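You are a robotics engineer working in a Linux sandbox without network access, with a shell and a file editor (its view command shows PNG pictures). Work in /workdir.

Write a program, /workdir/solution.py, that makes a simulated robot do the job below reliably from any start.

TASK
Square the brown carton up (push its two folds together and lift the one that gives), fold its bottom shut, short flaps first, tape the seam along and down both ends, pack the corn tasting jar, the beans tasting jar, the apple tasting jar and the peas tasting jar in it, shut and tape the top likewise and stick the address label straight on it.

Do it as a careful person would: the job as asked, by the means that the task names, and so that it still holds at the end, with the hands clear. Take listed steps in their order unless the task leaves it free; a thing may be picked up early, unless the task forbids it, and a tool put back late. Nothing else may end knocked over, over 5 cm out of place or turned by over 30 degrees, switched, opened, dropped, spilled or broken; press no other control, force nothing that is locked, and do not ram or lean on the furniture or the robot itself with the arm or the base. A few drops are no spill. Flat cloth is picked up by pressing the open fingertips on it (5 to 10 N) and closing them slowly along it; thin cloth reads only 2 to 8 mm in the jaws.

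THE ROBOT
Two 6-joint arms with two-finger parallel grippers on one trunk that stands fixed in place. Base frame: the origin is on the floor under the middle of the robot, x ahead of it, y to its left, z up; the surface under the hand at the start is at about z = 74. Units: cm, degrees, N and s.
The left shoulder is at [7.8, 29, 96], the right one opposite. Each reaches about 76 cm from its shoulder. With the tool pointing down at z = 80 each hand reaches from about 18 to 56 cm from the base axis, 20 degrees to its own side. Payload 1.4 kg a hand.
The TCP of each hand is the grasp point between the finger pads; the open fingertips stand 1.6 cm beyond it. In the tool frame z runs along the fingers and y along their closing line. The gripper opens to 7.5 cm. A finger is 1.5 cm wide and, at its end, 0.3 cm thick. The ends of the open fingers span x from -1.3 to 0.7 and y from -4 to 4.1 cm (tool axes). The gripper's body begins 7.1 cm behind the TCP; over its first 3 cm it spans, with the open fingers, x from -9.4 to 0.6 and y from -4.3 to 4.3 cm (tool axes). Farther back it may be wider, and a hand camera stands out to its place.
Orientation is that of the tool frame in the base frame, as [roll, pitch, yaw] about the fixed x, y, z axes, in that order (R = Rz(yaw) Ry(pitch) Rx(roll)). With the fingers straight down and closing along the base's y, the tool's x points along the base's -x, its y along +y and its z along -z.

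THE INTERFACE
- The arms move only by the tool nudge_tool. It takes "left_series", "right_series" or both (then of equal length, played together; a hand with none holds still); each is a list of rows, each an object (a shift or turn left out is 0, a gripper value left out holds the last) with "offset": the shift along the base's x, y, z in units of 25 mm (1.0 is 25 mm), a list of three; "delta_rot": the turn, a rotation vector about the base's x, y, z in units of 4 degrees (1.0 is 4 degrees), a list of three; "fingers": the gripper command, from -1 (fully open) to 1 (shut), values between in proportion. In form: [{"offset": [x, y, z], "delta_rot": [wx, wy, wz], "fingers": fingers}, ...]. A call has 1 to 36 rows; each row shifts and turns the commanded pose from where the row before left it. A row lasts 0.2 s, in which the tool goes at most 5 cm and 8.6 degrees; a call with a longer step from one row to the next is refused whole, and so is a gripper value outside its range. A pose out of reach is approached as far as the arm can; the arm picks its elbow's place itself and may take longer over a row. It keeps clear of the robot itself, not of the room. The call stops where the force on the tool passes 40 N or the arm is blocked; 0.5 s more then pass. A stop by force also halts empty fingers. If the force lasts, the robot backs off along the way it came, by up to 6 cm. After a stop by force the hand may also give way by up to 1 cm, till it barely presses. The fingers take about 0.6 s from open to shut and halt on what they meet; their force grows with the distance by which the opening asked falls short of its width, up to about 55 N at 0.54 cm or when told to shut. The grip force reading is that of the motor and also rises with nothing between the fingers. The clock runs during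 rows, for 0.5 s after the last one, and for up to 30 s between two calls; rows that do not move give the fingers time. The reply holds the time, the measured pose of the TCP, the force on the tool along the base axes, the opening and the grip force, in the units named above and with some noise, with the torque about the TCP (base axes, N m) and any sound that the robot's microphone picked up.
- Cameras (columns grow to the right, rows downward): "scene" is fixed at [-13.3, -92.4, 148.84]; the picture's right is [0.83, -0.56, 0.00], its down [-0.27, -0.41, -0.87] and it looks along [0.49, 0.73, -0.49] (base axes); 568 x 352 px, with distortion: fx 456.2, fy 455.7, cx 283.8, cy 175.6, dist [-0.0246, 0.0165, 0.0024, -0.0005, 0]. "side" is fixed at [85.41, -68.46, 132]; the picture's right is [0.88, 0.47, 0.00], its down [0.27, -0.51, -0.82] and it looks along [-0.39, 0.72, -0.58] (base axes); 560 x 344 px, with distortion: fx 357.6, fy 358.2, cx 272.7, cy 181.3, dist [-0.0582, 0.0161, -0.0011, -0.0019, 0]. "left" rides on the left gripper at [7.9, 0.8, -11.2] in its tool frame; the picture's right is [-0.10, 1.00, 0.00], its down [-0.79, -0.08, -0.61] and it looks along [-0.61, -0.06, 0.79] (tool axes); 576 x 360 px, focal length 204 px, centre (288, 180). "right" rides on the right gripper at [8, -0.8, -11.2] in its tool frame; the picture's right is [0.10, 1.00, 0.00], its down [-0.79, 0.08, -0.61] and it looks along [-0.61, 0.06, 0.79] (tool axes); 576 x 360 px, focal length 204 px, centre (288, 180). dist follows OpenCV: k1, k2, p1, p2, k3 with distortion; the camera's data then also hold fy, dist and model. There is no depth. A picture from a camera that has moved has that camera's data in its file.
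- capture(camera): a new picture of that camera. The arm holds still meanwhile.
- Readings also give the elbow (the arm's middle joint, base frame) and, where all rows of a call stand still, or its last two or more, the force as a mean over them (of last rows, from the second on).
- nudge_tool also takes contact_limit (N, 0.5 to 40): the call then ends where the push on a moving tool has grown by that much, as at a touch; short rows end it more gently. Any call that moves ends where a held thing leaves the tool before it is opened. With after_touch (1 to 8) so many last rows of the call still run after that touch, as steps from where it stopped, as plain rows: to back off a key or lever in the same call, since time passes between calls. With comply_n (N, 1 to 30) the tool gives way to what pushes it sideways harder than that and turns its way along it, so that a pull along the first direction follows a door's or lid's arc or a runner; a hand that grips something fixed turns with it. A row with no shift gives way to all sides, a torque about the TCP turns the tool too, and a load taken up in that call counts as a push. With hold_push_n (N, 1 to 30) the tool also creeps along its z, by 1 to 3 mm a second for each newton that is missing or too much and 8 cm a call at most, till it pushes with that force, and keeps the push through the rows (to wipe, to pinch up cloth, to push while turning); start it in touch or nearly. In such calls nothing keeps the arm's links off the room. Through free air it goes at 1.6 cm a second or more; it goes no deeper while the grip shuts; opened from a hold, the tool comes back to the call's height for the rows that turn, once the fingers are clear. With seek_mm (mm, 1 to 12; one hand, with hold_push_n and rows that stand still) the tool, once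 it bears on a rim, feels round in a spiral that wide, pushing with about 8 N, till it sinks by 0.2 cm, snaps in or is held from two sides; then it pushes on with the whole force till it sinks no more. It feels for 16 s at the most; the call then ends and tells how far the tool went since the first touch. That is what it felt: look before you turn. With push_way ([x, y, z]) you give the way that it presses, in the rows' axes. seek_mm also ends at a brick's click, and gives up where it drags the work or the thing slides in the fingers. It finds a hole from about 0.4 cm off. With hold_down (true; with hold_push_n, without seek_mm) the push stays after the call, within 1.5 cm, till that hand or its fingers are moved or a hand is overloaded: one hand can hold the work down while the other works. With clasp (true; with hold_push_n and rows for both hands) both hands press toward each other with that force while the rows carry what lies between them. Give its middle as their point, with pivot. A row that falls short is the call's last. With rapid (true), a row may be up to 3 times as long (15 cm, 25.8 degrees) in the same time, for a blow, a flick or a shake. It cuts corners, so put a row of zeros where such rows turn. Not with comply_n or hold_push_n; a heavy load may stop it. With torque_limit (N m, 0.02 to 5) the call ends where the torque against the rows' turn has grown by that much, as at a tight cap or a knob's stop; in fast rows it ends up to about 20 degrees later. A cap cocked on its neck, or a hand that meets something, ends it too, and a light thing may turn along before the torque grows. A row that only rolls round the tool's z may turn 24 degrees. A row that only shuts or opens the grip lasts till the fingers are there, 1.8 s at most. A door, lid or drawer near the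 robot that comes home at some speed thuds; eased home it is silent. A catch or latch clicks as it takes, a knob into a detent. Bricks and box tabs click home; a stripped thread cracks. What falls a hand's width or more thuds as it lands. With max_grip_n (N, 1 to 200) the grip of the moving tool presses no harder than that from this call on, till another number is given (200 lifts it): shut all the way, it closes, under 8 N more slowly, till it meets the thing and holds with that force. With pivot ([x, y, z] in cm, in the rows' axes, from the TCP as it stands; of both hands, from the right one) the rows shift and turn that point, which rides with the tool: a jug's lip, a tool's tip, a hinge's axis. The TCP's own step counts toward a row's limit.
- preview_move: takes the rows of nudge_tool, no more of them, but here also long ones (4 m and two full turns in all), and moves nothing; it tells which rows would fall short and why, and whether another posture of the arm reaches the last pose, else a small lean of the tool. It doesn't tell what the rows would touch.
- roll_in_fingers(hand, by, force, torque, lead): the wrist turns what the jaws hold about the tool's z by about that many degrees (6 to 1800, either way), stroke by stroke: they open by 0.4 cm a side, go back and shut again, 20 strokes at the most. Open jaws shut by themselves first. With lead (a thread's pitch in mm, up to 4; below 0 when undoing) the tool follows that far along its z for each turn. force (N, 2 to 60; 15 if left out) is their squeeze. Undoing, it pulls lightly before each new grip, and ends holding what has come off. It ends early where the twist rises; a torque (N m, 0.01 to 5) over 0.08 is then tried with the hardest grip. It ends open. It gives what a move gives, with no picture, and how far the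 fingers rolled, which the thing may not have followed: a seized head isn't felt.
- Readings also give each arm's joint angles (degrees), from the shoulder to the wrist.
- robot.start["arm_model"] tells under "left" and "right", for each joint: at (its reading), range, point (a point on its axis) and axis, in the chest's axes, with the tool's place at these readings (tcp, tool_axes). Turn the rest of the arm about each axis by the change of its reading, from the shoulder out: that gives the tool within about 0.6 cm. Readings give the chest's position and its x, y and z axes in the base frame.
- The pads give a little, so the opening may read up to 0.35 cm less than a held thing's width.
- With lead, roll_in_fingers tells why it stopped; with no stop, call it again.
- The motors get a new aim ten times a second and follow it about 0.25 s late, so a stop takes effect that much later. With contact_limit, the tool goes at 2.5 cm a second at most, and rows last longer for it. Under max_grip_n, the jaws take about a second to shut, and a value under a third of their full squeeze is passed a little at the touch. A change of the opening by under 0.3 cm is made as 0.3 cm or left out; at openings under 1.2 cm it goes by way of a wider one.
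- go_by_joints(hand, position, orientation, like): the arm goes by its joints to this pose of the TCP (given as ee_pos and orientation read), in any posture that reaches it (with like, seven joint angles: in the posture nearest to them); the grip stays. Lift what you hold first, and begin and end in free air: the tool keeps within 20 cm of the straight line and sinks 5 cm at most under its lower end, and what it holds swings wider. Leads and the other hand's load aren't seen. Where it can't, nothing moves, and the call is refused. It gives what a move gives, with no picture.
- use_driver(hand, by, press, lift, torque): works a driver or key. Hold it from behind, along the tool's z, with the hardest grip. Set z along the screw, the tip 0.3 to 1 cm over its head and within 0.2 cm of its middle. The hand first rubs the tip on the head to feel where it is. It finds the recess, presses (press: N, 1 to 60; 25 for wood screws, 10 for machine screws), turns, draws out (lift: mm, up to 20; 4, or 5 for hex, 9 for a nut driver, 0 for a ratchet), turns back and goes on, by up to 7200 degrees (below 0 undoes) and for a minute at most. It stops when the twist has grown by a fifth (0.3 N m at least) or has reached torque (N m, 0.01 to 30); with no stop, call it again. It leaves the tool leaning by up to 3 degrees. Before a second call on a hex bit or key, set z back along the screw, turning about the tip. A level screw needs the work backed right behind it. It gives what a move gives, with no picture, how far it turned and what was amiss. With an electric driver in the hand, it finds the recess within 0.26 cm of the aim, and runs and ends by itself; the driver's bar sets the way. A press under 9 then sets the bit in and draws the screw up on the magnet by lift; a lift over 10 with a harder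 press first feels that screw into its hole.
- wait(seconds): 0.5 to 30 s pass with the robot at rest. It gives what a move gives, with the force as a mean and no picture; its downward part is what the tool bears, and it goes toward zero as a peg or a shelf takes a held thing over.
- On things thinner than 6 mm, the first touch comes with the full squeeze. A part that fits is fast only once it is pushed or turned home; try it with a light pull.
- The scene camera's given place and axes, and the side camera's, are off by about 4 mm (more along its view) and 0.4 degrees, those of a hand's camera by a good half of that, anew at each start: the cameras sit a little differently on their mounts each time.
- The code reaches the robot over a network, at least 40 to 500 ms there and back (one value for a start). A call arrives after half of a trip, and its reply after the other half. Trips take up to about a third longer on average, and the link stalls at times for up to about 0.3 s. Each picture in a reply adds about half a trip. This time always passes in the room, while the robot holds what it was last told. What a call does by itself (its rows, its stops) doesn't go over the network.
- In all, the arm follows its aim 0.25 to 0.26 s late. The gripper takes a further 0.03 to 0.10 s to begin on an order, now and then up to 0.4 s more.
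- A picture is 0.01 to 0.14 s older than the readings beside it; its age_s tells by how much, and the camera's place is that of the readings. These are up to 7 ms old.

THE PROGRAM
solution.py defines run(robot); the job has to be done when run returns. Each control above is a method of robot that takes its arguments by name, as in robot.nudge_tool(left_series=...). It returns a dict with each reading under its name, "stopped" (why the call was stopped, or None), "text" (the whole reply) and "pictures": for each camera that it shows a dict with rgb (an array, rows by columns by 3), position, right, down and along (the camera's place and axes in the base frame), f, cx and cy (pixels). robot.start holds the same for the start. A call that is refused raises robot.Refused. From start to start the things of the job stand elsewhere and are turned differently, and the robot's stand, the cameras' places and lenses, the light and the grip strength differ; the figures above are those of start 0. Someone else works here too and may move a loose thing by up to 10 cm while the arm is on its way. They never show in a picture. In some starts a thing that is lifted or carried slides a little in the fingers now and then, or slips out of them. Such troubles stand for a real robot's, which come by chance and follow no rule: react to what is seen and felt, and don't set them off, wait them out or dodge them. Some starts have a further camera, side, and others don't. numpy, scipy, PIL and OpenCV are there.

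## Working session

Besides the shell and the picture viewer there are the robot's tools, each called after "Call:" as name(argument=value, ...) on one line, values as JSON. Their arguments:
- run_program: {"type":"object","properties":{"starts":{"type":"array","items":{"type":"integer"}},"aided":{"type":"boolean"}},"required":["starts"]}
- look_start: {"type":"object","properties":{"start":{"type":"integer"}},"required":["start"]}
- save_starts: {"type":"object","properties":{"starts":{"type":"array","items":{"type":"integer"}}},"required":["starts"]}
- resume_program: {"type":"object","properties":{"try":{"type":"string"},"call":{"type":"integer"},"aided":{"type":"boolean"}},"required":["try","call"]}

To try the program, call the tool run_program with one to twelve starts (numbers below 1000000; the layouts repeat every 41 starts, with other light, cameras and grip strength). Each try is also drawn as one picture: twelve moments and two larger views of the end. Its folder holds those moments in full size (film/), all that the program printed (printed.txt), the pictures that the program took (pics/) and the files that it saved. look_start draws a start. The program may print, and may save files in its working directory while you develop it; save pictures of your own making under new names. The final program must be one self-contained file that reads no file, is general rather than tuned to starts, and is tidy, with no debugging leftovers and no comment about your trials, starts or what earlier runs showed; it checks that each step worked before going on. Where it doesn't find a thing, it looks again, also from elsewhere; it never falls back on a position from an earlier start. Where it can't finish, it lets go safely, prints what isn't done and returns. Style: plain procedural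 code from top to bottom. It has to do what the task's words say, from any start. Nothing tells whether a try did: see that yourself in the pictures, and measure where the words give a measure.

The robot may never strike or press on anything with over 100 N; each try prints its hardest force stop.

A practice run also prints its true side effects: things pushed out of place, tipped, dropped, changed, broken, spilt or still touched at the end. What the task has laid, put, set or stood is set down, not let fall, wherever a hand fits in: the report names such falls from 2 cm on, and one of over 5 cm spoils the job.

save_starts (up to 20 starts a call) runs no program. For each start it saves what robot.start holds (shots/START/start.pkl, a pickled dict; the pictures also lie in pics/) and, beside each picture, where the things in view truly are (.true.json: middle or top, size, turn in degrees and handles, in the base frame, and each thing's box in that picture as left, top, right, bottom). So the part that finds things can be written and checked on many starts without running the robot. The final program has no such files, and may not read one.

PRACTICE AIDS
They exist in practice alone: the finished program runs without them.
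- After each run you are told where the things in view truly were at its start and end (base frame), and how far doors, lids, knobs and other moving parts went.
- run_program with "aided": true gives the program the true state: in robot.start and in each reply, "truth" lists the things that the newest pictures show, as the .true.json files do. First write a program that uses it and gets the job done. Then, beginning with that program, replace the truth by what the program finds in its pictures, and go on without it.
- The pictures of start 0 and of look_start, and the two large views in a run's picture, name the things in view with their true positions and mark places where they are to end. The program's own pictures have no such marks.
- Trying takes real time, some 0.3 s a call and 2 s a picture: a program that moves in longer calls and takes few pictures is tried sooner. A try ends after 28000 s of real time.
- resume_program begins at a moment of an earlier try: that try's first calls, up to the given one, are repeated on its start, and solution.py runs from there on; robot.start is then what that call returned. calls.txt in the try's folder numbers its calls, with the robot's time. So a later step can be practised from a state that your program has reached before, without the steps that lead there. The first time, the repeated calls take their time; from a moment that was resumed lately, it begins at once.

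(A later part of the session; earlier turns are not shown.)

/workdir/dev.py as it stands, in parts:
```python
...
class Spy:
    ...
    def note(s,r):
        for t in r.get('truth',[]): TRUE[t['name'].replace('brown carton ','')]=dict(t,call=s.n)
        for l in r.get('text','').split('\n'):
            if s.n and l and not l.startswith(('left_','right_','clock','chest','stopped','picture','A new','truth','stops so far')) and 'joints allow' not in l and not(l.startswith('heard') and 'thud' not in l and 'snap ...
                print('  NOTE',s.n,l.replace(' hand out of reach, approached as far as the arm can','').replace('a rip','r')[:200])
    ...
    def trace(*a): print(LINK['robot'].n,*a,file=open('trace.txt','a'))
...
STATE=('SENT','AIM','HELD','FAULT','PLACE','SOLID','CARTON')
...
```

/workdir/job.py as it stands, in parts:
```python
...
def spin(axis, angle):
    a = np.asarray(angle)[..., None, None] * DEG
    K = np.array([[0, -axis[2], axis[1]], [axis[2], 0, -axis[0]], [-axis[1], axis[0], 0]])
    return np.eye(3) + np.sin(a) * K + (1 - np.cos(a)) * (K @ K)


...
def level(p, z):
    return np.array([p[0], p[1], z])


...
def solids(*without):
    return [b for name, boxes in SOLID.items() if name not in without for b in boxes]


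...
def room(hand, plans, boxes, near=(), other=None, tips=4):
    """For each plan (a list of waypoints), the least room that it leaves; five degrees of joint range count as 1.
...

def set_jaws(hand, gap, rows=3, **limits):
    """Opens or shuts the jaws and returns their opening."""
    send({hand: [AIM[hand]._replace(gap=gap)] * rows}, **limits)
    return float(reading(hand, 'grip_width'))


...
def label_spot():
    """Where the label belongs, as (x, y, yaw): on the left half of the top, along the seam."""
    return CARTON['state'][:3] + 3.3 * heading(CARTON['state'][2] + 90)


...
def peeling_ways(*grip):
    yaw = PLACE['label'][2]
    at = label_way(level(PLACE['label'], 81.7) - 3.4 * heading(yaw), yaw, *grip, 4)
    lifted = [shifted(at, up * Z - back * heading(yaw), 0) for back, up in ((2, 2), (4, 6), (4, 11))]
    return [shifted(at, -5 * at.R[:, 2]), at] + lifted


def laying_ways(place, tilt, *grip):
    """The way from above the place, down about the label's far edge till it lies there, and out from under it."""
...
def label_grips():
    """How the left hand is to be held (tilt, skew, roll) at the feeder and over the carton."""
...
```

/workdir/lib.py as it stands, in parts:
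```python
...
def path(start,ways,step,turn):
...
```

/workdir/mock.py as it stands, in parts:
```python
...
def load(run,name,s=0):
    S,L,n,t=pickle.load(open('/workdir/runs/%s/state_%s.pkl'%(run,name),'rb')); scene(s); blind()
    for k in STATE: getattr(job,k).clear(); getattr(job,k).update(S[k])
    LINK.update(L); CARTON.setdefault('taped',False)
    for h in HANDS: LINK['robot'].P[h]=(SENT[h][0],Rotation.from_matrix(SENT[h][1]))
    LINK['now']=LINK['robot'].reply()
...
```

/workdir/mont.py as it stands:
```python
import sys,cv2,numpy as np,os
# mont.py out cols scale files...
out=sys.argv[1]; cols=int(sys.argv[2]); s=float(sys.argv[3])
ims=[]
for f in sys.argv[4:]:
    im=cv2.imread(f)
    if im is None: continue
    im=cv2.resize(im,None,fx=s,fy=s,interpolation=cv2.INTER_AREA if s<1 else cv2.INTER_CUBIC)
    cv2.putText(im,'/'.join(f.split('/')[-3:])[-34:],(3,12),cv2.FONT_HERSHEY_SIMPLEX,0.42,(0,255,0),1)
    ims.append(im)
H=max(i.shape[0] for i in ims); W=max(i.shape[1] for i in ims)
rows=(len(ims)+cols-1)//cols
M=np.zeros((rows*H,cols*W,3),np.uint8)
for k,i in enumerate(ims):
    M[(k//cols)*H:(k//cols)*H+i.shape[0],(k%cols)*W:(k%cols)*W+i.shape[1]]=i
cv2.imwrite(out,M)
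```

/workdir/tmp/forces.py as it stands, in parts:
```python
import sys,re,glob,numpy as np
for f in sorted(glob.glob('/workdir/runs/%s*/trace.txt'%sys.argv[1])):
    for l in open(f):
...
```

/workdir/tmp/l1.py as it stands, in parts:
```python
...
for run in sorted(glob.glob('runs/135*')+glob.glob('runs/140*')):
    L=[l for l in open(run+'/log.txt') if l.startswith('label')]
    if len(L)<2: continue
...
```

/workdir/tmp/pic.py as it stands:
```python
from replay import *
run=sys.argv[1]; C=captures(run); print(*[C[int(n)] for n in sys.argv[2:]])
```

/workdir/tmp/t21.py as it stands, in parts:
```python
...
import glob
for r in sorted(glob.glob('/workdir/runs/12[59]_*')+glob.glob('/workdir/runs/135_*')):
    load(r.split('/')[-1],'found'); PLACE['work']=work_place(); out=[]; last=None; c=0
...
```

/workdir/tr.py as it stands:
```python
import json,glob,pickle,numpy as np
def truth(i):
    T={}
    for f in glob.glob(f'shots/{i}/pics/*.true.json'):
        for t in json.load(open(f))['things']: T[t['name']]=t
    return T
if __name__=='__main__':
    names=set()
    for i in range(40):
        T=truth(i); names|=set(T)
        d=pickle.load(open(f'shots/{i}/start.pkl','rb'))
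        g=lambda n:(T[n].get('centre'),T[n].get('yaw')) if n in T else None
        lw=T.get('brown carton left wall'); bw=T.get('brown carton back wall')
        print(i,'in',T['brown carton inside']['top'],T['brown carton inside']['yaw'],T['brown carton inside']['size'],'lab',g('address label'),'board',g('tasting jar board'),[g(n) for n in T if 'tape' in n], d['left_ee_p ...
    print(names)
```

```bash
cd /workdir; cat src/p4*.py
```

```text
# ---------------------------------------------------------------- finding the things

# Joint angles from which the hands' cameras cover the table with the wrists turned every way.
SURVEY = {
    'left': [(5, 5, 100, 80, 80, 35), (45, 50, 55, 60, 100, 80), (75, -5, 120, 10, 120, 90),
             (60, 5, 130, 60, 125, -50), (40, 15, 130, -25, 95, -70), (5, 0, 120, 10, 55, -90),
             (70, 50, 45, 55, 110, -95), (65, 50, 50, 70, 130, -90), (45, 40, 70, 70, 120, -90),
             (25, 30, 90, 82, 95, -50)],
    'right': [(-25, 0, 125, 50, 55, -50), (-15, 20, 70, 70, 90, -85), (15, 25, 115, 65, 130, -55),
              (35, 35, 75, 80, 130, -80), (60, 0, 95, 80, 115, -105), (60, 30, 110, -20, 125, -95),
              (40, 25, 120, -40, 125, 100), (40, 45, 70, 45, 55, 105), (45, 35, 85, 75, 70, 100),
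              (-15, 15, 105, 70, 65, 95)]}
GRAIN = 0.4     # of the grids on which things are searched for


def plan_view(views, middle, reach):
    """A grid on the level round the middle, and the median tone that the views show there, less the table's."""
    axes = [np.arange(-r, r, GRAIN) for r in np.broadcast_to(reach, 2)]
    grid = middle + np.stack(np.meshgrid(*axes, 0, indexing='ij'), -1)[:, :, 0]
    layers = []
    for view in views:
        pixels, ahead = project(view, grid), depth(view, grid)
        seen = (ahead > 3) & (sample(view['clear'], pixels) > 990) & (unit(view['at'] - grid)[..., 2] > 0.4)
        layers.append(np.where(seen[..., None], sample(view['tone'], pixels) - LINK['wood'][view['camera']], 99))
    layers = np.sort(layers, axis=0)
    count = (layers < 99).sum(0, keepdims=True)
    median = sum(np.take_along_axis(layers, k // 2, 0)[0] for k in (np.maximum(count - 1, 0), count)) / 2
    return grid, np.where(count[0] > 0, median, 0)


def learn_wood(views):
    """Notes the tone that the table has in each camera."""
    LINK['wood'] = {camera: np.zeros(3) for camera in FAULT}
    for camera in LINK['cameras']:
        tone = plan_view([v for v in views if v['camera'] == camera], np.array([50, -10, TABLE]), (18, 50))[1]
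        tone = tone[tone.any(-1)]
        redness = np.argsort(tone[:, 1])
        LINK['wood'][camera] = np.median(tone[redness[len(tone) // 2:]], axis=0)


def within(u, v, half_u, half_v):
    return (np.abs(u) < half_u) & (np.abs(v) < half_v)


def carton_shape(shear, flaps):
    """The carton about its middle, its long side along x; the flaps' folds are given for +z, then for -z."""
    a, b = 9.5 * X, 6.75 * heading(shear)
    corners, edges, faces = [a - b, a + b, b - a, -a - b, a - b], [], []
    for k, (p, q) in enumerate(zip(corners, corners[1:])):
        along, half, count = unit(q - p), HINGE[k % 2], 5 + 2 * (k % 2)
        out = np.cross(along, Z)
        faces.append([p + 0.175 * out - half * Z, q - p, 2 * half * Z])
        edges += [pieces([c + 0.35 * out - half * Z, c + 0.35 * out + half * Z], 3) for c in (p, q)]
        for up, fold in ((Z, flaps[k] * DEG), (-Z, flaps[k + 4] * DEG)):
            reach, skin = FLAP * (np.cos(fold) * up - np.sin(fold) * out), 0.175 * (np.cos(fold) * out + np.sin(fold) * up)
            ends = np.array([p + 0.15 * along, q - 0.15 * along]) + 0.175 * out + half * up
            rim = np.array([ends[0], ends[0] + reach, ends[1] + reach, ends[1]])
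            faces.append([ends[0], ends[1] - ends[0], reach])
            edges += [pieces(rim + skin, [3, count, 3]), pieces(rim - skin, [3, count, 3]), pieces(ends + skin, count)]
    return np.concatenate(edges), np.array(faces)


Kind = namedtuple('Kind', 'height sign pattern reach yaws shape boxes')
KINDS = {
    'flat carton': Kind(
        75.0, lambda light, red, yellow: np.interp(red, [-0.6, -0.4, -0.17, -0.05], [0, 1, 1, -0.5]) * (light > -0.4),
        lambda u, v: (within(u, v, 16.4, 11.2), within(u, v, 18.4, 13.2)), 23, range(-160, 20, 4),
        placed(carton_shape(2, np.zeros(8)), 74.585 * Z, spin(X, 90)), [((0, 0, 74.6), (16.5, 11.4, 0.6))]),
    'board': Kind(
        74.8, lambda light, red, yellow: np.clip(-red, 0.4, 0.9) * (light > -0.6),
        lambda u, v: (within(u, v, 9, 8.5), within(u, v, 11, 10.5)), 16, range(0, 180, 5),
        block((0, 0, 74.4), (9, 8.5, 0.4)), [((0, 0, 74.4), (9, 8.5, 0.4))]),
    'jar': Kind(
        81.0, lambda light, red, yellow: 0.5 * np.clip(light, -0.2, 1) - yellow,
        lambda u, v: (np.hypot(u, v) < 1.8, np.abs(np.hypot(u, v) - 2.5) < 0.4), 4, [0],
        joined([ring(81 * Z, 1.75), ring(81 * Z, 2.15), ring(80.8 * Z, 2.5)]), [((0, 0, 77.5), (2.5, 2.5, 3.5))]),
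    'label': Kind(
        81.5, lambda light, red, yellow: light,
        lambda u, v: (within(u, v, 5, 3), within(u - 3, v, 5.5, 5.8)), 11, range(-60, 61, 5),
        joined([block((0, 0, 81.5), (5, 3, 0.01)), block((3.55, 0, 77.6), (5.5, 6, 3.6))]),
        [((3.3, 0, 77.7), (5.9, 6, 3.75))]),
    'gun': Kind(
        78.8, lambda light, red, yellow: np.clip(red - yellow, 0.3, 1.3),
        lambda u, v: ((np.hypot(u - 3.9, v - 1) < 3.5) | within(u + 9, v + 1.9, 5.5, 1),
                      (np.hypot(u - 3.9, v - 1) < 6.5) | within(u + 9, v + 1.9, 8, 4)), 19, range(-112, 113, 4),
        joined([ring((3.7, 0.9, 79.2), 3.82), ring((3.7, 0.9, 79.2), 5.53), block((-8.8, -1.85, 76.3), (6.45, 1, 2))]),
        [((3.9, 1, 76.9), (5.3, 5.3, 2.9)), ((11, -3, 76.9), (4.4, 3.3, 2.9)), ((-8, -1.9, 76), (7.4, 1.3, 2.2))]),
    'corner': Kind(
        TABLE, lambda light, red, yellow: np.clip(red, -0.6, 0),
        lambda u, v: (within(u - 20, v + 2, 20, 2) | within(u - 2, v + 30, 2, 30),
                      within(u - 18, v, 22, 4) | within(u, v + 28, 4, 32)), 61, range(-14, 15, 2),
        (pieces([(40, 0, TABLE), (0, 0, TABLE), (0, -100, TABLE)], [8, 25]), np.zeros((0, 3, 3))), []),
}


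def footing(place):
    """Where a jar's shape begins: lower if it stands off the board."""
    return level(place, -0.8 * ('board' in SOLID and distance(level(place, 74.4), SOLID['board']) > 0))


def shape_at(kind, place):
    return placed(KINDS[kind].shape, footing(place) if kind == 'jar' else level(place, 0), spin(Z, place[2]))


def search(views, kind, middle, reach, taken=()):
    """Roughly where (x, y, yaw) near the middle the sign of this kind of thing stands out most in its pattern."""
    height, sign, pattern, size, yaws = KINDS[kind][:5]
    grid, tone = plan_view(views, level(middle, height), np.add(reach, size))
    values, rim = sign(*np.moveaxis(tone, -1, 0)).astype(np.float32), int(size / GRAIN)
    cells = grid[:2 * rim + 1, :2 * rim + 1] - grid[rim, rim]
    places = grid[rim:-rim, rim:-rim, :2].reshape(-1, 2)
    barred = sum(norm(places - place[:2]) < 4 for place in taken)
    found = []
    for yaw in yaws:
        inside, around = pattern(cells @ heading(yaw), cells @ heading(yaw + 90))
        around = around & ~inside
        weights = (inside / inside.sum() - around / around.sum()).astype(np.float32)
        match = cv2.matchTemplate(values, weights, cv2.TM_CCORR).ravel() - 9 * barred
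        found.append((match.max(), *places[match.argmax()], yaw))
    return np.array(max(found)[1:])


def settle(views, kind, place):
    """Exactly where it lies, and how well its edges agree."""
    spread = [0.6, 0.6, 0 if kind == 'jar' else 3]
    turns = {'flat carton': (0, 180), 'gun': (-9, 0, 9)}.get(kind, (0,))
    place, score = max((fit(views, lambda x: shape_at(kind, x), place + turn * Z, spread, (1, 0.3)) for turn in turns),
                       key=lambda result: result[1])
    points = shape_at(kind, place)[0].mean(1)
    framed = np.any([(sample(v['clear'], project(v, points)) > 0) & (depth(v, points) > 3) for v in views], axis=0)
    return place, score * min(1, framed.mean() / 0.75) ** 2


def locate(views, kind, middle, reach, taken=(), tries=3):
    """The best fitting of the likeliest few places, and its score."""
    taken, found = list(taken), []
    for _ in range(tries):
        taken.append(search(views, kind, middle, reach, taken))
        found.append(settle(views, kind, taken[-1]))
        if found[-1][1] > 0.36:
            break
    return max(found, key=lambda result: result[1])


def calibrate(views, matches, things):
    """Refines the faults by the edges of things (kind, place) whose sizes and heights are known."""
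    def middles(x):
        return np.concatenate([shape_at(kind, place)[0].mean(1) for (kind, _), place in zip(things, x.reshape(-1, 3))])

    def misfit(x):
        points = middles(x)
        off = [(dot(project(v, points[seen]), normal) - found) / v['focus'][0] / DEG for v, seen, normal, found in marks]
        return np.concatenate([mismatch(views, matches)] + off)

    x = np.concatenate([place for _, place in things])
    for span, tolerances in ((8, (0.8, 0.5, 0.3, 0.3)), (4, (0.3, 0.2, 0.15, 0.15)), (3, (0.15, 0.12, 0.12, 0.12))):
        shape = joined([shape_at(kind, place) for (kind, _), place in zip(things, x.reshape(-1, 3))])
        marks, offsets = [], np.arange(-span, span + 1)
        for view in views:
            seen, normal, strength = profiles(view, shape, span)
            peak = offsets[np.argmax(strength * np.exp(-(offsets / span) ** 2), axis=1)]
            strength = strength * (np.abs(offsets - peak[:, None]) < 2) + 1e-9
            found = dot(project(view, shape[0][seen].mean(1)), normal) + strength @ offsets / strength.sum(1)
            sharp = strength.max(1) > 0.2
            marks.append((view, seen[sharp], normal[sharp], found[sharp]))
        x = adjust(views, misfit, tolerances, x, [1, 1, 3] * len(things))
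    return x.reshape(-1, 3)


def placard_box(views, matches):
    """The leaning placard at the back of the table, from the spots on it that two pictures show."""
    at, (a, b) = sight_lines(views, matches)
    across = np.cross(b, np.cross(a, b))
    spots = at[0] + a * (dot(at[1] - at[0], across) / (dot(a, across) + 1e-9))[:, None] - TABLE * Z
    sure = (np.abs(mismatch(views, matches)) < 0.15) & (norm(across) > 0.15)
    spots = spots[sure & (np.abs(spots - [80, -20, 17]) < [32, 45, 11]).all(1)]
    need(len(spots) > 10, 'the back of the table is not seen')
    found = []
    for yaw in range(-45, 46):
        local = spots @ spin(Z, yaw) @ spin(Y, 31)
        close = np.exp(-((local[:, :1] - local[:, 0]) / 0.6) ** 2)
        found.append((close.sum(1).max(), yaw, local[close[close.sum(1).argmax()] > 0.2]))
    _, yaw, local = max(found)
    axes, (low, high) = spin(Z, yaw) @ spin(Y, 31), np.percentile(local[:, 1], [2, 98])
    plane = np.median(local[:, 0])
    middle = [plane + 3, (low + high) / 2, plane * np.tan(31 * DEG) + 15]
    return box(axes @ middle + TABLE * Z, [3, max(22.5, 41 - (high - low) / 2), 16], axes)


def survey():
    SOLID['table'] = [box([60, 0, TABLE - 10], [60, 120, 10])]
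    SOLID['wall'] = [box([50, 48, 100], [80, 10, 60])]
    SOLID['unknown'] = [box([60, 0, 78], [60, 120, 5]), box([80, 0, 90], [22, 120, 18])]
    views = []
    park('right')
    for hand in HANDS:
        for q in SURVEY[hand]:
            travel(hand, way_at(hand, np.array(q, float), WIDE))
            views.append(look(hand))
        park(hand)
    del SOLID['unknown']
    return views + fixed_views()


def kind_of(name):
    return 'jar' if name in JARS else name


def note(name, place):
    axes = spin(Z, place[2])
    PLACE[name] = np.array(place, float)
    SOLID[name] = [box(level(place, 0) + axes @ middle, half, axes) for middle, half in KINDS[kind_of(name)].boxes]


def name_jars(views, places):
    """The places in the order of JARS: peas are greenest, beans reddest, and corn is yellower than apple."""
    tones = [plan_view(views, level(place, TABLE + 2.5), 1.4)[1].mean((0, 1)) for place in places]
    peas, *rest, beans = sorted(range(4), key=lambda k: tones[k][1])
    apple, corn = sorted(rest, key=lambda k: tones[k][2])
    return [places[k] for k in (corn, beans, apple, peas)]


def find_things(views):
    matches = match_features(views)
    adjust(views, lambda _: mismatch(views, matches), (3, 3, 2, 1.5, 1, 0.7, 0.5, 0.35, 0.25, 0.2) + (0.15,) * 5)
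    learn_wood(views)
    things = []
    for kind, middle, reach in (('corner', (23, 54), 20), ('flat carton', (43, -18), 24), ('label', (54, 12), 22),
                                ('gun', (45, -48), 19), ('board', (37, 16), (16, 22))):
        place, score = locate(views, kind, middle, reach)
        need(score > 0.25 or kind in ('corner', 'board'), 'the %s is not found' % kind)
        things.append((kind, place))
    board, jars = things[-1][1], []
    for _ in JARS:
        place, score = locate(views, 'jar', board, 15, jars, tries=6)
        need(score > 0.2, 'a jar is not found')
        jars.append(place)
    corner, *places = calibrate(views, matches, things + [('jar', place) for place in name_jars(views, jars)])
    for name, place in zip(('flat carton', 'label', 'gun', 'board') + JARS, places):
        note(name, place)
    PLACE['corner'], axes = corner, spin(Z, corner[2])
    SOLID['wall'] = [box(level(corner, 100) + 9 * axes[:, 1], [100, 10, 60], axes)]
    SOLID['placard'] = [placard_box(views, matches)]


def on_table(points):
    """How far the points lie behind the table's front edge."""
    return (points - level(PLACE['corner'], 0)) @ heading(PLACE['corner'][2])


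def glance(hand, target, far=28, turn=0):
    """A picture of the target from the hand's camera, from a place so far off and turned round it."""
    ahead, now = bearing(target - SHOULDER[hand]) + turn, AIM[hand]

    def plan(side, slope, roll):
        R = tool(ahead + side, 72 - slope, roll)
        return [way(target - R @ ([7.9, 0, -11.2] + far * spin(Y, -22) @ Z), R, now.gap if hand in HELD else WIDE)]

    def cost(side, slope, roll):
        return (abs(side) + abs(slope - 55) + abs(roll) / 2) / 100

    best, _ = choose(hand, plan, product((-40, -20, 0, 20, 40), (30, 42, 55, 68), (-40, 0, 40)), solids(), cost,
                     enough=3, other=[AIM[OTHER[hand]]])
    travel(hand, plan(*best)[0])
    return look(hand)


def look_again(name, hand):
    """Finds a thing anew, first from where the hand is, and returns how far it has moved."""
    kind, before = kind_of(name), PLACE[name]
    taken = [PLACE[jar] for jar in JARS if jar != name and jar in PLACE and kind == 'jar']
    views = [look(hand)] + (fixed_views() if kind == 'flat carton' else [])
    for turn in (0, 35, -35, None):
        place, score = settle(views, kind, before)
        if score < 0.36:
            place, score = locate(views, kind, before, 13, taken)
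        if score > (0.34 if turn == 0 else 0.28):
            note(name, place)
            return norm((place - before) * [1, 1, 0.2])
        need(turn is not None, 'the %s is lost from sight' % kind)
        views = [glance(hand, level(before, KINDS[kind].height), 32, turn)] + (fixed_views() if turn == 0 else views)


def stays(moved):
    """Whether a look shows a thing where it was thought to be; a small difference is checked by a second look."""
    off = moved()
    return off < 0.4 or off < 1.5 and moved() < 0.7


def approach(hand, plan, moved):
    """Goes to the first waypoint of the plan till a look from there shows its thing unmoved; returns the plan."""
    for _ in range(5):
        travel(hand, plan()[0])
        if stays(lambda: moved(hand)):
            ways = plan()
            travel(hand, ways[0])
            return ways
    need(False, 'a thing does not stay where it is')


# How the carton may stand: its tilt, the height of its middle and the fold of the flaps at its other end.
STANCES = {'lying': (spin(X, 90), 81.1, 0), 'on legs': (np.eye(3), 85.35, 0),
           'on end': (spin(Y, -90), 83.85, 90), 'upright': (np.eye(3), 78.7, 90)}


def carton_frame(state=None, stance=None):
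    """The carton's middle and axes; x runs along its long side, z out of the end that is being worked on."""
    state, stance = CARTON['state'] if state is None else state, stance or CARTON['stance']
    tilt, height, _ = STANCES[stance]
    sunk = 6.75 * (1 - np.sin(state[3] * DEG)) * (stance == 'lying')
    return level(state, height - sunk), spin(Z, state[2]) @ tilt


def carton_model(state):
    """Once the carton is taped, the tape's edges show instead of the seam."""
    edges, faces = carton_shape(state[3], np.r_[state[4:], [STANCES[CARTON['stance']][2]] * 4])
    if CARTON['taped']:
        seam = np.flatnonzero(np.abs(edges[..., 1]).max(1) < 0.6)
        edges[seam, :, 1] = np.where(seam < len(edges) // 2, 2.4, -2.4)[:, None]
    return placed((edges, faces), *carton_frame(state))


def carton_boxes(state):
    return [box(corner + (a + b) / 2, [norm(a) / 2, norm(b) / 2, 0.2], unit(np.array([a, b, np.cross(a, b)])).T)
            for corner, a, b in carton_model(np.asarray(state, float))[1]]


def note_carton(state, stance=None):
    if stance:
        CARTON.update(stance=stance, taped=False)
    CARTON['state'] = np.array(state, float)
    SOLID['carton'] = carton_boxes(CARTON['state'])


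def likeliest_fold(views, state, flap):
    """The flap's angle in the state, unless its rim lies clearly better on the pictures' edges at another."""
    def shape(angle):
        return carton_model(np.where(np.arange(8) == 4 + flap, angle, state))

    def worth(angle):
        edges, faces = shape(angle)
        seen, _, strength = map(np.concatenate, zip(*[profiles(view, (edges[rim], faces), 1) for view in views]))
        return (lever[rim][seen] @ strength.max(1) + 1.6) / (lever[rim][seen].sum() + 8)

    lever = norm(shape(0)[0].mean(1) - shape(60)[0].mean(1)) / FLAP
    rim, fold = lever > 0.3, state[4 + flap]
    to_beat = max(0.26, *[worth(fold + change) for change in range(-6, 7, 2)]) + 0.1
    return max([(to_beat, fold)] + [(worth(angle), angle) for angle in range(-50, 81, 2) if to_beat < 0.55])[1]


def fit_carton(views, guess, spread, yaws):
    """The carton's state and its score; if the guess fits badly, it is also tried shifted and turned by these yaws."""
    state, score = fit(views, carton_model, guess, spread)
    if score < 0.38:
        starts = [guess + np.r_[r * heading(a) + yaw * Z, np.zeros(5)]
                  for r, step in ((0, 360), (4.5, 60), (9, 36)) for a in range(0, 360, step) for yaw in yaws]
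        rough = [fit(views, carton_model, start, np.r_[2, 2, 10, 3, spread[4:]], (1, 0.3)) for start in starts]
        other = fit(views, carton_model, max(rough, key=lambda result: result[1])[0], spread)
        state, score = other if other[1] > score + 0.03 else (state, score)
    folds = [likeliest_fold(views, state, flap) if guess[4 + flap] < 76 else state[4 + flap] for flap in range(4)]
    if (folds != state[4:]).any():
        other = fit(views, carton_model, np.r_[state[:4], folds], np.minimum(spread, 4))
        state, score = other if other[1] > score else (state, score)
    return state, score


def see_carton(hand, loose=1.0, folds=6, views=None):
    """Measures the carton, which may be loose cm and its folds so many degrees off; returns how far it has moved.

    If the views leave doubt, the hand, unless that is None, looks again from elsewhere.
    """
    before = CARTON['state']
    spread = np.r_[loose, loose, 4 * loose, 2 + 2 * loose, np.broadcast_to(folds, 4) * (not CARTON['taped'])]
    views = views or [glance(hand, carton_frame()[0])] + fixed_views()
    for turn, yaws in ((20, [0]), (-40, [0, -28, 28]), (50, [0, -28, 28, -60, 60]), (None, [0, -15, 15, -45, 45, 90])):
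        state, score = fit_carton(views, before, spread, yaws)
        if score > (0.37 if hand and turn == 20 else 0.33 if hand else 0.26):
            note_carton(state)
            return norm(state[:2] - before[:2]) + abs(state[2] - before[2]) / 6
        need(hand and turn, 'the carton is not as it should be')
        views = [glance(hand, carton_frame()[0], 32, turn)] + fixed_views() + views[:1]


def see_from_here(hand, folds=6):
    return see_carton(hand, 0.7, folds, [look(camera) for camera in HANDS] + fixed_views())


def connect(robot):
    LINK.update(robot=robot, now=robot.start, cameras=list(robot.start['pictures']))
    for hand in HANDS:
        take_as_aim(hand)
```

```bash
cd /workdir; ./py mont.py tmp/a.png 2 1.0 $(./py tmp/pic.py 145_start229 408 410 416) $(./py tmp/pic.py 145_start221 660)
```

```text
(no output)
```

View /workdir/tmp/a.png

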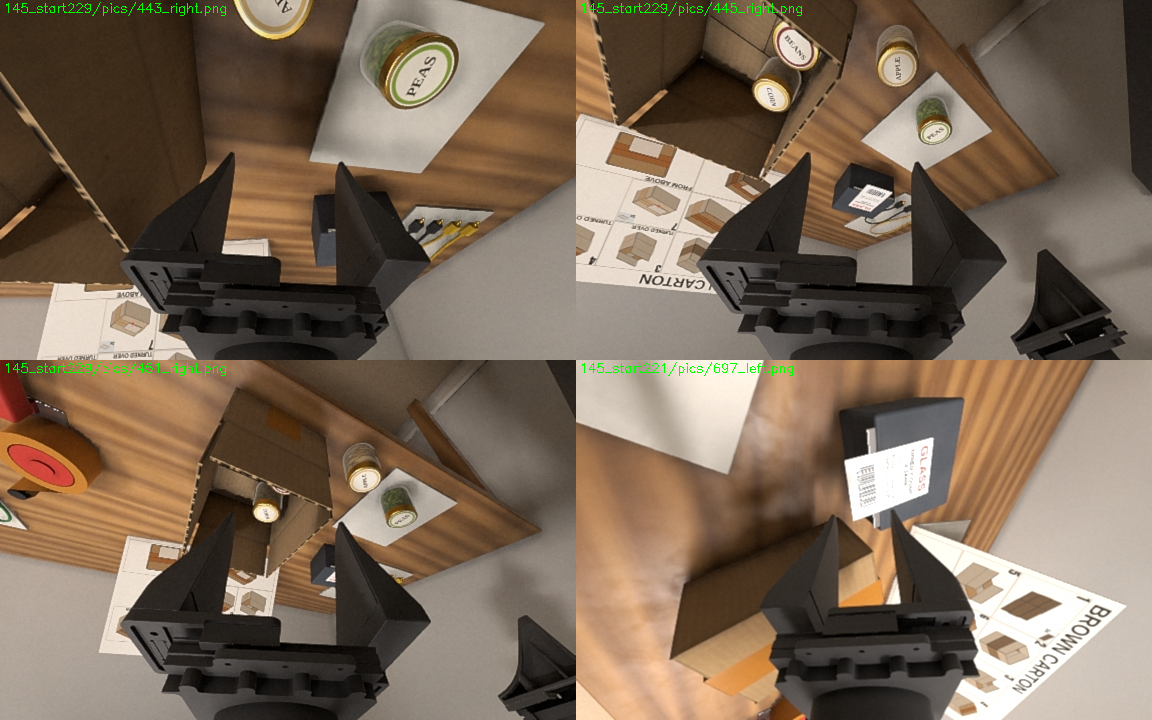

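```bash
cd /workdir; cat replay.py | head -50; cat > tmp/g1.py <<'E'
from dev import *
import glob,re
for d in sorted(glob.glob('runs/14[0-5]_*')+glob.glob('runs/135_*')):
    if not os.path.exists(d+'/state_taped2.pkl'): continue
    S,L,n,t=pickle.load(open(d+'/state_taped2.pkl','rb'))
    for k in STATE: getattr(job,k).clear(); getattr(job,k).update(S[k])
    tr=[l for l in open(d+'/trace.txt') if int(l.split()[0])>n]
    lab=np.array(re.findall(r'-?[\d.]+',[l for l in tr if 'settle label' in l][0].split('[')[1].split(']')[0]),float); note('label',lab)
    tip=np.array(re.findall(r'-?[\d.]+',[l for l in tr if 'set_jaws' in l][0].split('[')[1].split(']')[0]),float)
    first=[l for l in open(d+'/log.txt') if l.startswith('label')][0]
    print(d[5:],label_grips(),lab,((tip-level(lab,81.5))@spin(Z,lab[2])).round(1),first[first.index('exp'):].strip()[:-4].replace('  ',' '))
E
./py tmp/g1.py
```

```text
from mock import *
import glob,json
def captures(run):
    n=[int(l.split()[0]) for l in open('/workdir/runs/%s/calls.txt'%run) if 'capture' in l]; f=sorted(glob.glob('/workdir/runs/%s/pics/*.png'%run),key=lambda f:int(f.split('/')[-1].split('_')[0]))
    return dict(zip(n[::-1],f[::-1]))
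def picture(f):
    d=json.load(open(f[:-4]+'.json')); d['rgb']=cv2.imread(f)[...,::-1].copy(); return f[:-4].split('_')[-1],d
def true_things(run,n): 
    f=captures(run)[n][:-4]+'.true.json'; return {t['name']:t for t in json.load(open(f))['things']}
LOOK=job.look
def views_of(run,a,b,gap=7.5):
    C=captures(run); M=LINK['robot']; P=[picture(C[n]) for n in sorted(C) if a<=n<=b]; out=[]; S={}
    if os.path.exists('/workdir/runs/%s/looks.pkl'%run):
        f=open('/workdir/runs/%s/looks.pkl'%run,'rb')
        while f.peek(1): x=pickle.load(f); S[x[0]]=x[1:]
    def pose(c,d):
        s=M.start; p0=s['pictures'][c]; R0=Rotation.from_euler('xyz',s[c+'_orientation'],degrees=True).as_matrix(); A=lambda d:Rotation.from_matrix(np.c_[d['right'],d['down'],d['along']]).as_matrix()
        R=A(d)@A(p0).T@R0; p=np.array(d['position'])-R@R0.T@(np.array(p0['position'])-s[c+'_ee_pos']); M.P[c]=(p,Rotation.from_matrix(R)); M.w[c]=gap; LINK['now']=M.reply(); SENT[c]=(p,R)
    for c,d in P:
        if c in HANDS and len(P)<8: pose(c,d)
    for n,(c,d) in zip([n for n in sorted(C) if a<=n<=b],P):
        if n in S:
            LINK['now']=S[n][0]
            for k in STATE: getattr(job,k).clear(); getattr(job,k).update(S[n][1][k])
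        elif c in HANDS: pose(c,d)
        M.capture=lambda camera:{'pictures':{c:d}}; out.append(LOOK(c))
    return out
def overlay(v,*shapes,scale=1):
    im=cv2.resize(v['rgb'][...,::-1],None,fx=scale,fy=scale)
    for sh,col in zip(shapes,((0,0,255),(0,255,0))):
        for e in sh[0][profiles(v,sh,3)[0]]: a,b=((project(v,e)+.5)*scale*16-8).astype(int); cv2.line(im,tuple(a),tuple(b),col,1,16,4)
    return im
135_start101 ((15, 0, -90), (30, 0, -90)) [47.6 -0.5  6.5] [-3.2  0.4  0.3] exp [ 48.8 -15.8 91.4] -2.1 seen [ 49. -15.6 -0.3] 0.50 true [48.9, -16.2, 91.6] 0.0 [90.0, 93.2]
135_start116 ((20, 0, -90), (30, 0, -90)) [ 58.1   5.9 -20.7] [-3.2 -0.   0.2] exp [ 47.8 -13.3 91.4] 3.2 seen [ 47.7 -13.7  2.9] 0.54 true [48.2, -13.6, 91.0] 3.0 [89.4, 92.6]
135_start119 ((15, 0, -90), (30, 0, -90)) [61.6  5.4 -9.6] [-3.6  0.6  0.2] exp [ 47.8 -13.2 91.4] 3.2 seen [ 47.9 -13.8  3.1] 0.49 true [49.2, -13.9, 91.0] 3.0 [89.4, 92.6]
135_start127 ((20, 0, -90), (30, 0, -90)) [55.3 16.8  8.2] [-3.4  0.6  0.5] exp [43.6 -5.2 91.4] 14.0 seen [43.6 -5.9 9.7] 0.38 true [42.7, -6.2, 91.0] 13.0 [89.3, 92.6]
135_start130 ((15, 0, -90), (30, 0, -90)) [55.8 13.1  7.9] [-3.3  0.2  0.1] exp [43.3 -5.1 91.4] 13.9 seen [43.5 -5.7 15.7] 0.40 true [43.7, -5.5, 91.2] 16.0 [89.7, 92.7]
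135_start134 ((25, 0, -90), (30, 0, -90)) [ 49.3   9.  -23.3] [-3.7  0.5  0.3] exp [45. -7.5 91.4] 13.6 seen [44.8 -7.9 11.6] 0.22 true [51.1, 8.4, 81.5] -23.0 [81.4, 81.6]
135_start161 ((15, 0, -90), (30, 0, -90)) [53.4 13.8  6.6] [-3.8 -0.2  0.4] exp [44.2 -6.1 91.4] 12.7 seen [44.2 -6.4 12.6] 0.48 true [44.8, -6.1, 91.2] 13.0 [89.7, 92.8]
140_start118 ((15, 0, -90), (35, 0, -90)) [58.7 23.7 19. ] [-3.4  0.1  0.3] exp [43.1 -4.9 91.1] 17.6 seen [43.3 -5.5 17.4] 0.47 true [43.1, -5.2, 90.8] 23.0 [88.8, 92.8]
140_start129 ((25, 0, -90), (30, 0, -90)) [45.4 16.3 -1.7] [-3.5  0.6  0.9] exp [43.6 -4.9 91.4] 13.8 seen [44. -4.7 13.8] 0.60 true [44.6, -4.7, 91.1] 14.0 [89.5, 92.7]
140_start165 ((20, 0, -90), (30, 0, -90)) [51.2  4.8 -9.5] [-3.5  0.6  0.3] exp [ 46.4 -10.7 91.4] 5.9 seen [ 46.4 -10.9  6. ] 0.51 true [47.2, -11.1, 91.2] 6.0 [89.7, 92.8]
140_start172 ((20, 0, -90), (30, 0, -90)) [53.3 15.5  0.7] [-3.8  0.7  0.4] exp [43.5 -4.8 91.4] 14.5 seen [43.7 -4.9 14.8] 0.52 true [43.7, -4.9, 91.3] 16.0 [89.7, 92.9]
140_start173 ((25, 0, -90), (30, 0, -90)) [51.7 14.6 -6. ] [-3.1 -0.2  0.3] exp [43.1 -5.2 91.4] 13.8 seen [42.6 -5.5 16. ] 0.45 true [42.5, -5.2, 90.9] 16.0 [89.3, 92.6]
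140_start176 ((25, 0, -90), (30, 0, -90)) [49.1 17.2 -1.1] [-3.4  0.5  0.5] exp [43.3 -5.2 91.4] 13.9 seen [43.5 -5.9 11.2] 0.43 true [42.8, -5.9, 91.2] 13.0 [89.6, 92.7]
140_start177 ((40, 0, -90), (30, 0, -90)) [ 45.1  21.9 -11.5] [-2.7  0.7  1.4] exp [43.2 -5.1 91.4] 13.9 seen [43.6 -5.4 12.9] 0.59 true [44.0, -5.2, 91.0] 12.0 [89.5, 92.6]
140_start178 ((25, 0, -90), (30, 0, -90)) [ 47.6  13.9 -24.1] [-3.3 -0.   0.8] exp [43.1 -4.9 91.4] 16.8 seen [43.5 -4.7 16.2] 0.49 true [44.4, -4.3, 91.0] 17.0 [89.4, 92.6]
141_start178 ((25, 0, -90), (30, 0, -90)) [ 47.5  13.8 -24.2] [-3.3  0.2  0.8] exp [43.3 -4.9 91.4] 16.3 seen [43.4 -5.1 16.9] 0.45 true [44.6, -4.6, 91.0] 17.0 [89.4, 92.6]
142_start179 ((20, 0, -90), (30, 0, -90)) [47.4 17.8 -2. ] [-3.9  0.7  0.2] exp [43.3 -4.7 91.4] 14.8 seen [43.7 -4.6 16.5] 0.51 true [43.2, -4.0, 91.3] 16.0 [89.8, 92.9]
143_start169 ((15, 0, -90), (30, 0, -90)) [63.2  8.8 -4.1] [-3.4  0.3  0.3] exp [45.7 -8.1 91.4] 11.6 seen [45.8 -8.6 13.6] 0.47 true [45.9, -8.7, 91.3] 12.0 [89.7, 92.8]
145_start221 ((60, 0, -90), (35, 0, -90)) [54.5  8.7 11.2] [-3.8  0.1  0.3] exp [43.5 -4.9 91.1] 15.4 seen [43.9 -5.1 17.2] 0.23 true [55.2, 8.6, 81.5] 12.0 [81.4, 81.6]
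145_start222 ((15, -15, -90), (25, -15, -90)) [51.6  8.3 11.8] [-3.   0.6  1.3] exp [44.5 -6.7 91.4] 12.1 seen [44.7 -7.1 13.9] 0.59 true [44.6, -6.8, 91.1] 14.0 [89.5, 92.8]
145_start223 ((25, 0, -90), (30, 0, -90)) [ 52.3   8.6 -12. ] [-3.1 -0.2  0.4] exp [44.9 -7.2 91.4] 10.1 seen [44.6 -7.9 10.9] 0.54 true [45.4, -7.6, 91.3] 11.0 [89.7, 92.8]
145_start225 ((40, -15, -90), (25, -15, -90)) [64.4  4.3 10.5] [-3.1  0.1  1. ] exp [ 46.6 -10.  91.7] 7.4 seen [ 47. -10.  6.9] 0.55 true [47.3, -9.7, 91.5] 6.0 [90.4, 92.6]
145_start227 ((20, 0, -90), (30, 0, -90)) [47.1 14.9  2.4] [-4.   0.5  0.6] exp [43.5 -4.8 91.4] 15.6 seen [43.3 -4.9 16.1] 0.57 true [43.9, -5.0, 91.3] 15.0 [89.8, 92.8]
145_start228 ((25, 0, -90), (30, 0, -90)) [ 56.2  11.8 -23. ] [-3.3  0.1  0.3] exp [43.2 -5.1 91.4] 14.5 seen [43.4 -5.5 12.7] 0.53 true [43.3, -5.4, 91.2] 13.0 [89.6, 92.8]
145_start230 ((40, 0, -90), (30, 0, -90)) [57.2 15.1 21.1] [-2.9  0.5  1.1] exp [43.3 -4.5 91.4] 16.3 seen [43.8 -4.8 17.1] 0.51 true [43.8, -4.5, 91.0] 16.0 [89.4, 92.6]
145_start231 ((25, 0, -90), (30, 0, -90)) [ 56.2  23.6 -14. ] [-3.7  0.1  0.4] exp [43.3 -4.7 91.4] 17.2 seen [43.2 -5. 18.8] 0.57 true [43.5, -5.1, 91.1] 18.0 [89.5, 92.6]
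```

```bash
cd /workdir; for r in 140_start177 145_start222 145_start225 145_start230 140_start178; do grep -m1 -A1 fetch_label runs/$r/trace.txt | tr -s ' '; sed -n '/== taped2/,$p' runs/$r/log.txt | grep NOTE; done; cat > tmp/g2.py <<'E'
from mock import *
S,L,n,t=pickle.load(open('runs/%s/state_taped2.pkl'%sys.argv[1],'rb'))
for k in STATE: getattr(job,k).clear(); getattr(job,k).update(S[k])
for grip in product(range(-60, 31, 15), (90, -90)):
    print(grip, room('left',[peeling_ways(t,*grip) for t in range(15,61,5)],solids('label'),near=[SOLID['label']]).round(1), room('left',[laying_ways(label_spot(),t,*grip) for t in range(20,41,5)],solids('carton'),near=[SOLID['carton']]).round(1))
E
./py tmp/g2.py 145_start221; grep -n "def why" -A22 mock.py
```

```text
786 fetch_label l tip[41.5 23.2 81.5] d[-0.3 0.3 -0.2] F[-1 0 1] T[-0. 0. 0.] w4.0
787 set_jaws l tip[42.6 23.1 82.9] d[0.7 0.2 1.1] F[-5 -2 8] T[ 0.1 -0.1 0.1] w0.0
632 fetch_label l tip[48. 8.2 82. ] d[-0.4 0.1 0.3] F[0 1 0] T[-0. -0. -0.] w4.0
633 set_jaws l tip[48.5 8.3 82.8] d[0.1 0.2 1. ] F[-1 1 4] T[-0. -0.1 0. ] w0.0
714 fetch_label l tip[60.9 3.7 81.9] d[-0.1 -0.2 0.2] F[ 1 -2 -1] T[0. 0. 0.] w4.0
715 set_jaws l tip[61.3 3.8 82.5] d[ 0.2 -0.2 0.8] F[0 0 2] T[ 0. -0. -0.] w0.0
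657 fetch_label l tip[53.8 14.3 81.5] d[-0.1 0.2 -0.2] F[-1 2 2] T[-0. 0. 0.] w4.0
658 set_jaws l tip[54.3 14.5 82.6] d[0.3 0.3 0.8] F[-4 0 4] T[ 0. -0.1 -0. ] w0.0
735 fetch_label l tip[44.4 15.4 81.8] d[-0.2 -0.1 0.1] F[0 1 1] T[-0. -0. -0.] w4.0
736 set_jaws l tip[44.6 15.2 82.3] d[ 0. -0.3 0.6] F[-2 0 2] T[-0.1 0. -0. ] w0.0
(-60, 90) [-1.7 -0.6  0.6  1.1  1.3  1.4  1.   0.6  0.2 -0.3] [-1.8 -0.9 -0.1 -0.6 -1.4]
(-60, -90) [-3.7 -2.2 -0.7  0.9  2.5  3.4  3.4  3.3  3.2  3.1] [-1.1  0.1  1.1  1.3  1.5]
(-45, 90) [-2.8 -1.2  0.4  2.1  1.9  1.5  1.1  0.7  0.3  0. ] [-1.4  0.  -0.6 -1.4 -2.2]
(-45, -90) [-3.  -1.1  0.8  2.8  4.1  4.1  4.   4.   3.9  3.8] [-0.1  1.2  1.5  1.7  2. ]
(-30, 90) [-2.5 -0.5  1.6  1.8  1.3  0.8  0.4  0.1 -0.2 -0.5] [-0.8 -1.5 -2.5 -3.3 -4. ]
(-30, -90) [-0.6  1.5  3.4  3.4  3.6  4.   4.4  4.5  4.4  4.4] [1.  1.5 1.8 2.1 2.4]
(-15, 90) [-0.2  1.9  1.2  0.5 -0.  -0.5 -0.9 -1.1 -1.4 -1.5] [-4.2 -5.2 -6.  -6.5 -6.9]
(-15, -90) [0.7 0.7 0.7 0.7 1.  1.5 2.  2.6 3.  3.3] [1.3 1.7 2.  2.3 2.6]
(0, 90) [-0.6 -0.4 -1.3 -1.9 -2.3 -2.7 -2.9 -3.1 -3.1 -3.2] [-12.  -11.7 -11.4 -11.1 -10.8]
(0, -90) [-1.7 -1.5 -1.8 -1.4 -1.3 -0.6  0.1  0.8  1.   1.4] [0.1 0.4 1.2 2.1 2.4]
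(15, 90) [-5.  -5.9 -6.3 -6.4 -6.4 -6.3 -6.1 -5.8 -5.6 -5.4] [-12.8 -11.4 -12.5 -13.5 -13.5]
(15, -90) [-1.8 -1.8 -1.4 -1.6 -1.3 -1.4 -1.4 -0.9 -0.8 -0.5] [-14.9 -10.5  -8.3  -6.8  -6. ]
(30, 90) [-12.2 -13.1 -12.8 -13.2 -11.9 -11.  -10.2  -9.5  -8.8  -8.2] [-14.9 -13.4 -12.1 -10.8 -10.5]
(30, -90) [-3.6 -2.1 -1.8 -1.9 -2.3 -3.1 -3.9 -5.  -6.3 -7.7] [-19.1 -18.7 -18.1 -17.4 -16.8]
52:def why(hand,ways,other=None,boxes=None):
53-    w=stack(ways); _,q,sp=commanded(hand,w); A=arm_balls(hand,q,w.gap); out=['spare',sp.round().astype(int),'own %.1f'%A[2].min(),'box %.1f'%(distance(A[0],boxes or others())-A[1]).min(),'q',q[sp.argmin()].round().astype(int)]
54-    if other:
55-        o=stack(other); B=arm_balls(OTHER[hand],commanded(OTHER[hand],o)[1],o.gap); b=between(A,B); k=b.argmin(); f=lambda r:r+1.5*(r>3.5)
56-        D=norm(A[0][k][:,None]-B[0][min(k,len(other)-1)])-f(A[1])[:,None]-f(B[1]); out+=['apart %.1f'%b.min(),k,*np.unravel_index(D.argmin(),D.shape)]
57-    print(hand,*out)
58-def verbose():
59-    c0=job.choose; L=[]
60-    def ch(*a,**k):
61-        r=c0(*a,**k); L.append('%s%s%.1f'%(a[0][0],str(r[0]).replace(' ',''),r[1])); return r
62-    r0=job.clasping_rooms
63-    def cr(*a):
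64-        r=r0(*a); L.append('cl%d:%.1f'%(r.argmax(),r.max())); return r
65-    s0=job.send
66-    def send(tracks,*a,**k):
67-        f=[x.name+':%d'%x.lineno for x in traceback.extract_stack() if x.name not in('send','go','move','both','roll')][-1]
68-        for h,t in tracks.items():
69-            w=stack(t); _,q,sp=commanded(h,w); A=arm_balls(h,q,w.gap); o=stack(tracks.get(OTHER[h],[AIM[OTHER[h]]])); b=between(A,arm_balls(OTHER[h],commanded(OTHER[h],o)[1],o.gap)).min()
70-            if (sp.min()<2 or A[2].min()<0.3 or b<0.5) and not f.startswith('travel'): L.append('!%s %s sp%.0f own%.1f ap%.1f'%(f,h[0],sp.min(),A[2].min(),b))
71-        return s0(tracks,*a,**k)
72-    ro=job.roll; job.roll=lambda *a,**k:ro(*a,**k)-[0.5*(a[-1][1]>0.1),0]
73-    job.choose,job.clasping_rooms,job.send=ch,cr,send; job.see_gun=lambda *a:1; job.heard=lambda s:2 if s=='rip' else HEAR(); return L
74-HEAR=lambda c=[0]:(c.__setitem__(0,c[0]+1),c[0]%4==0)[1]
```

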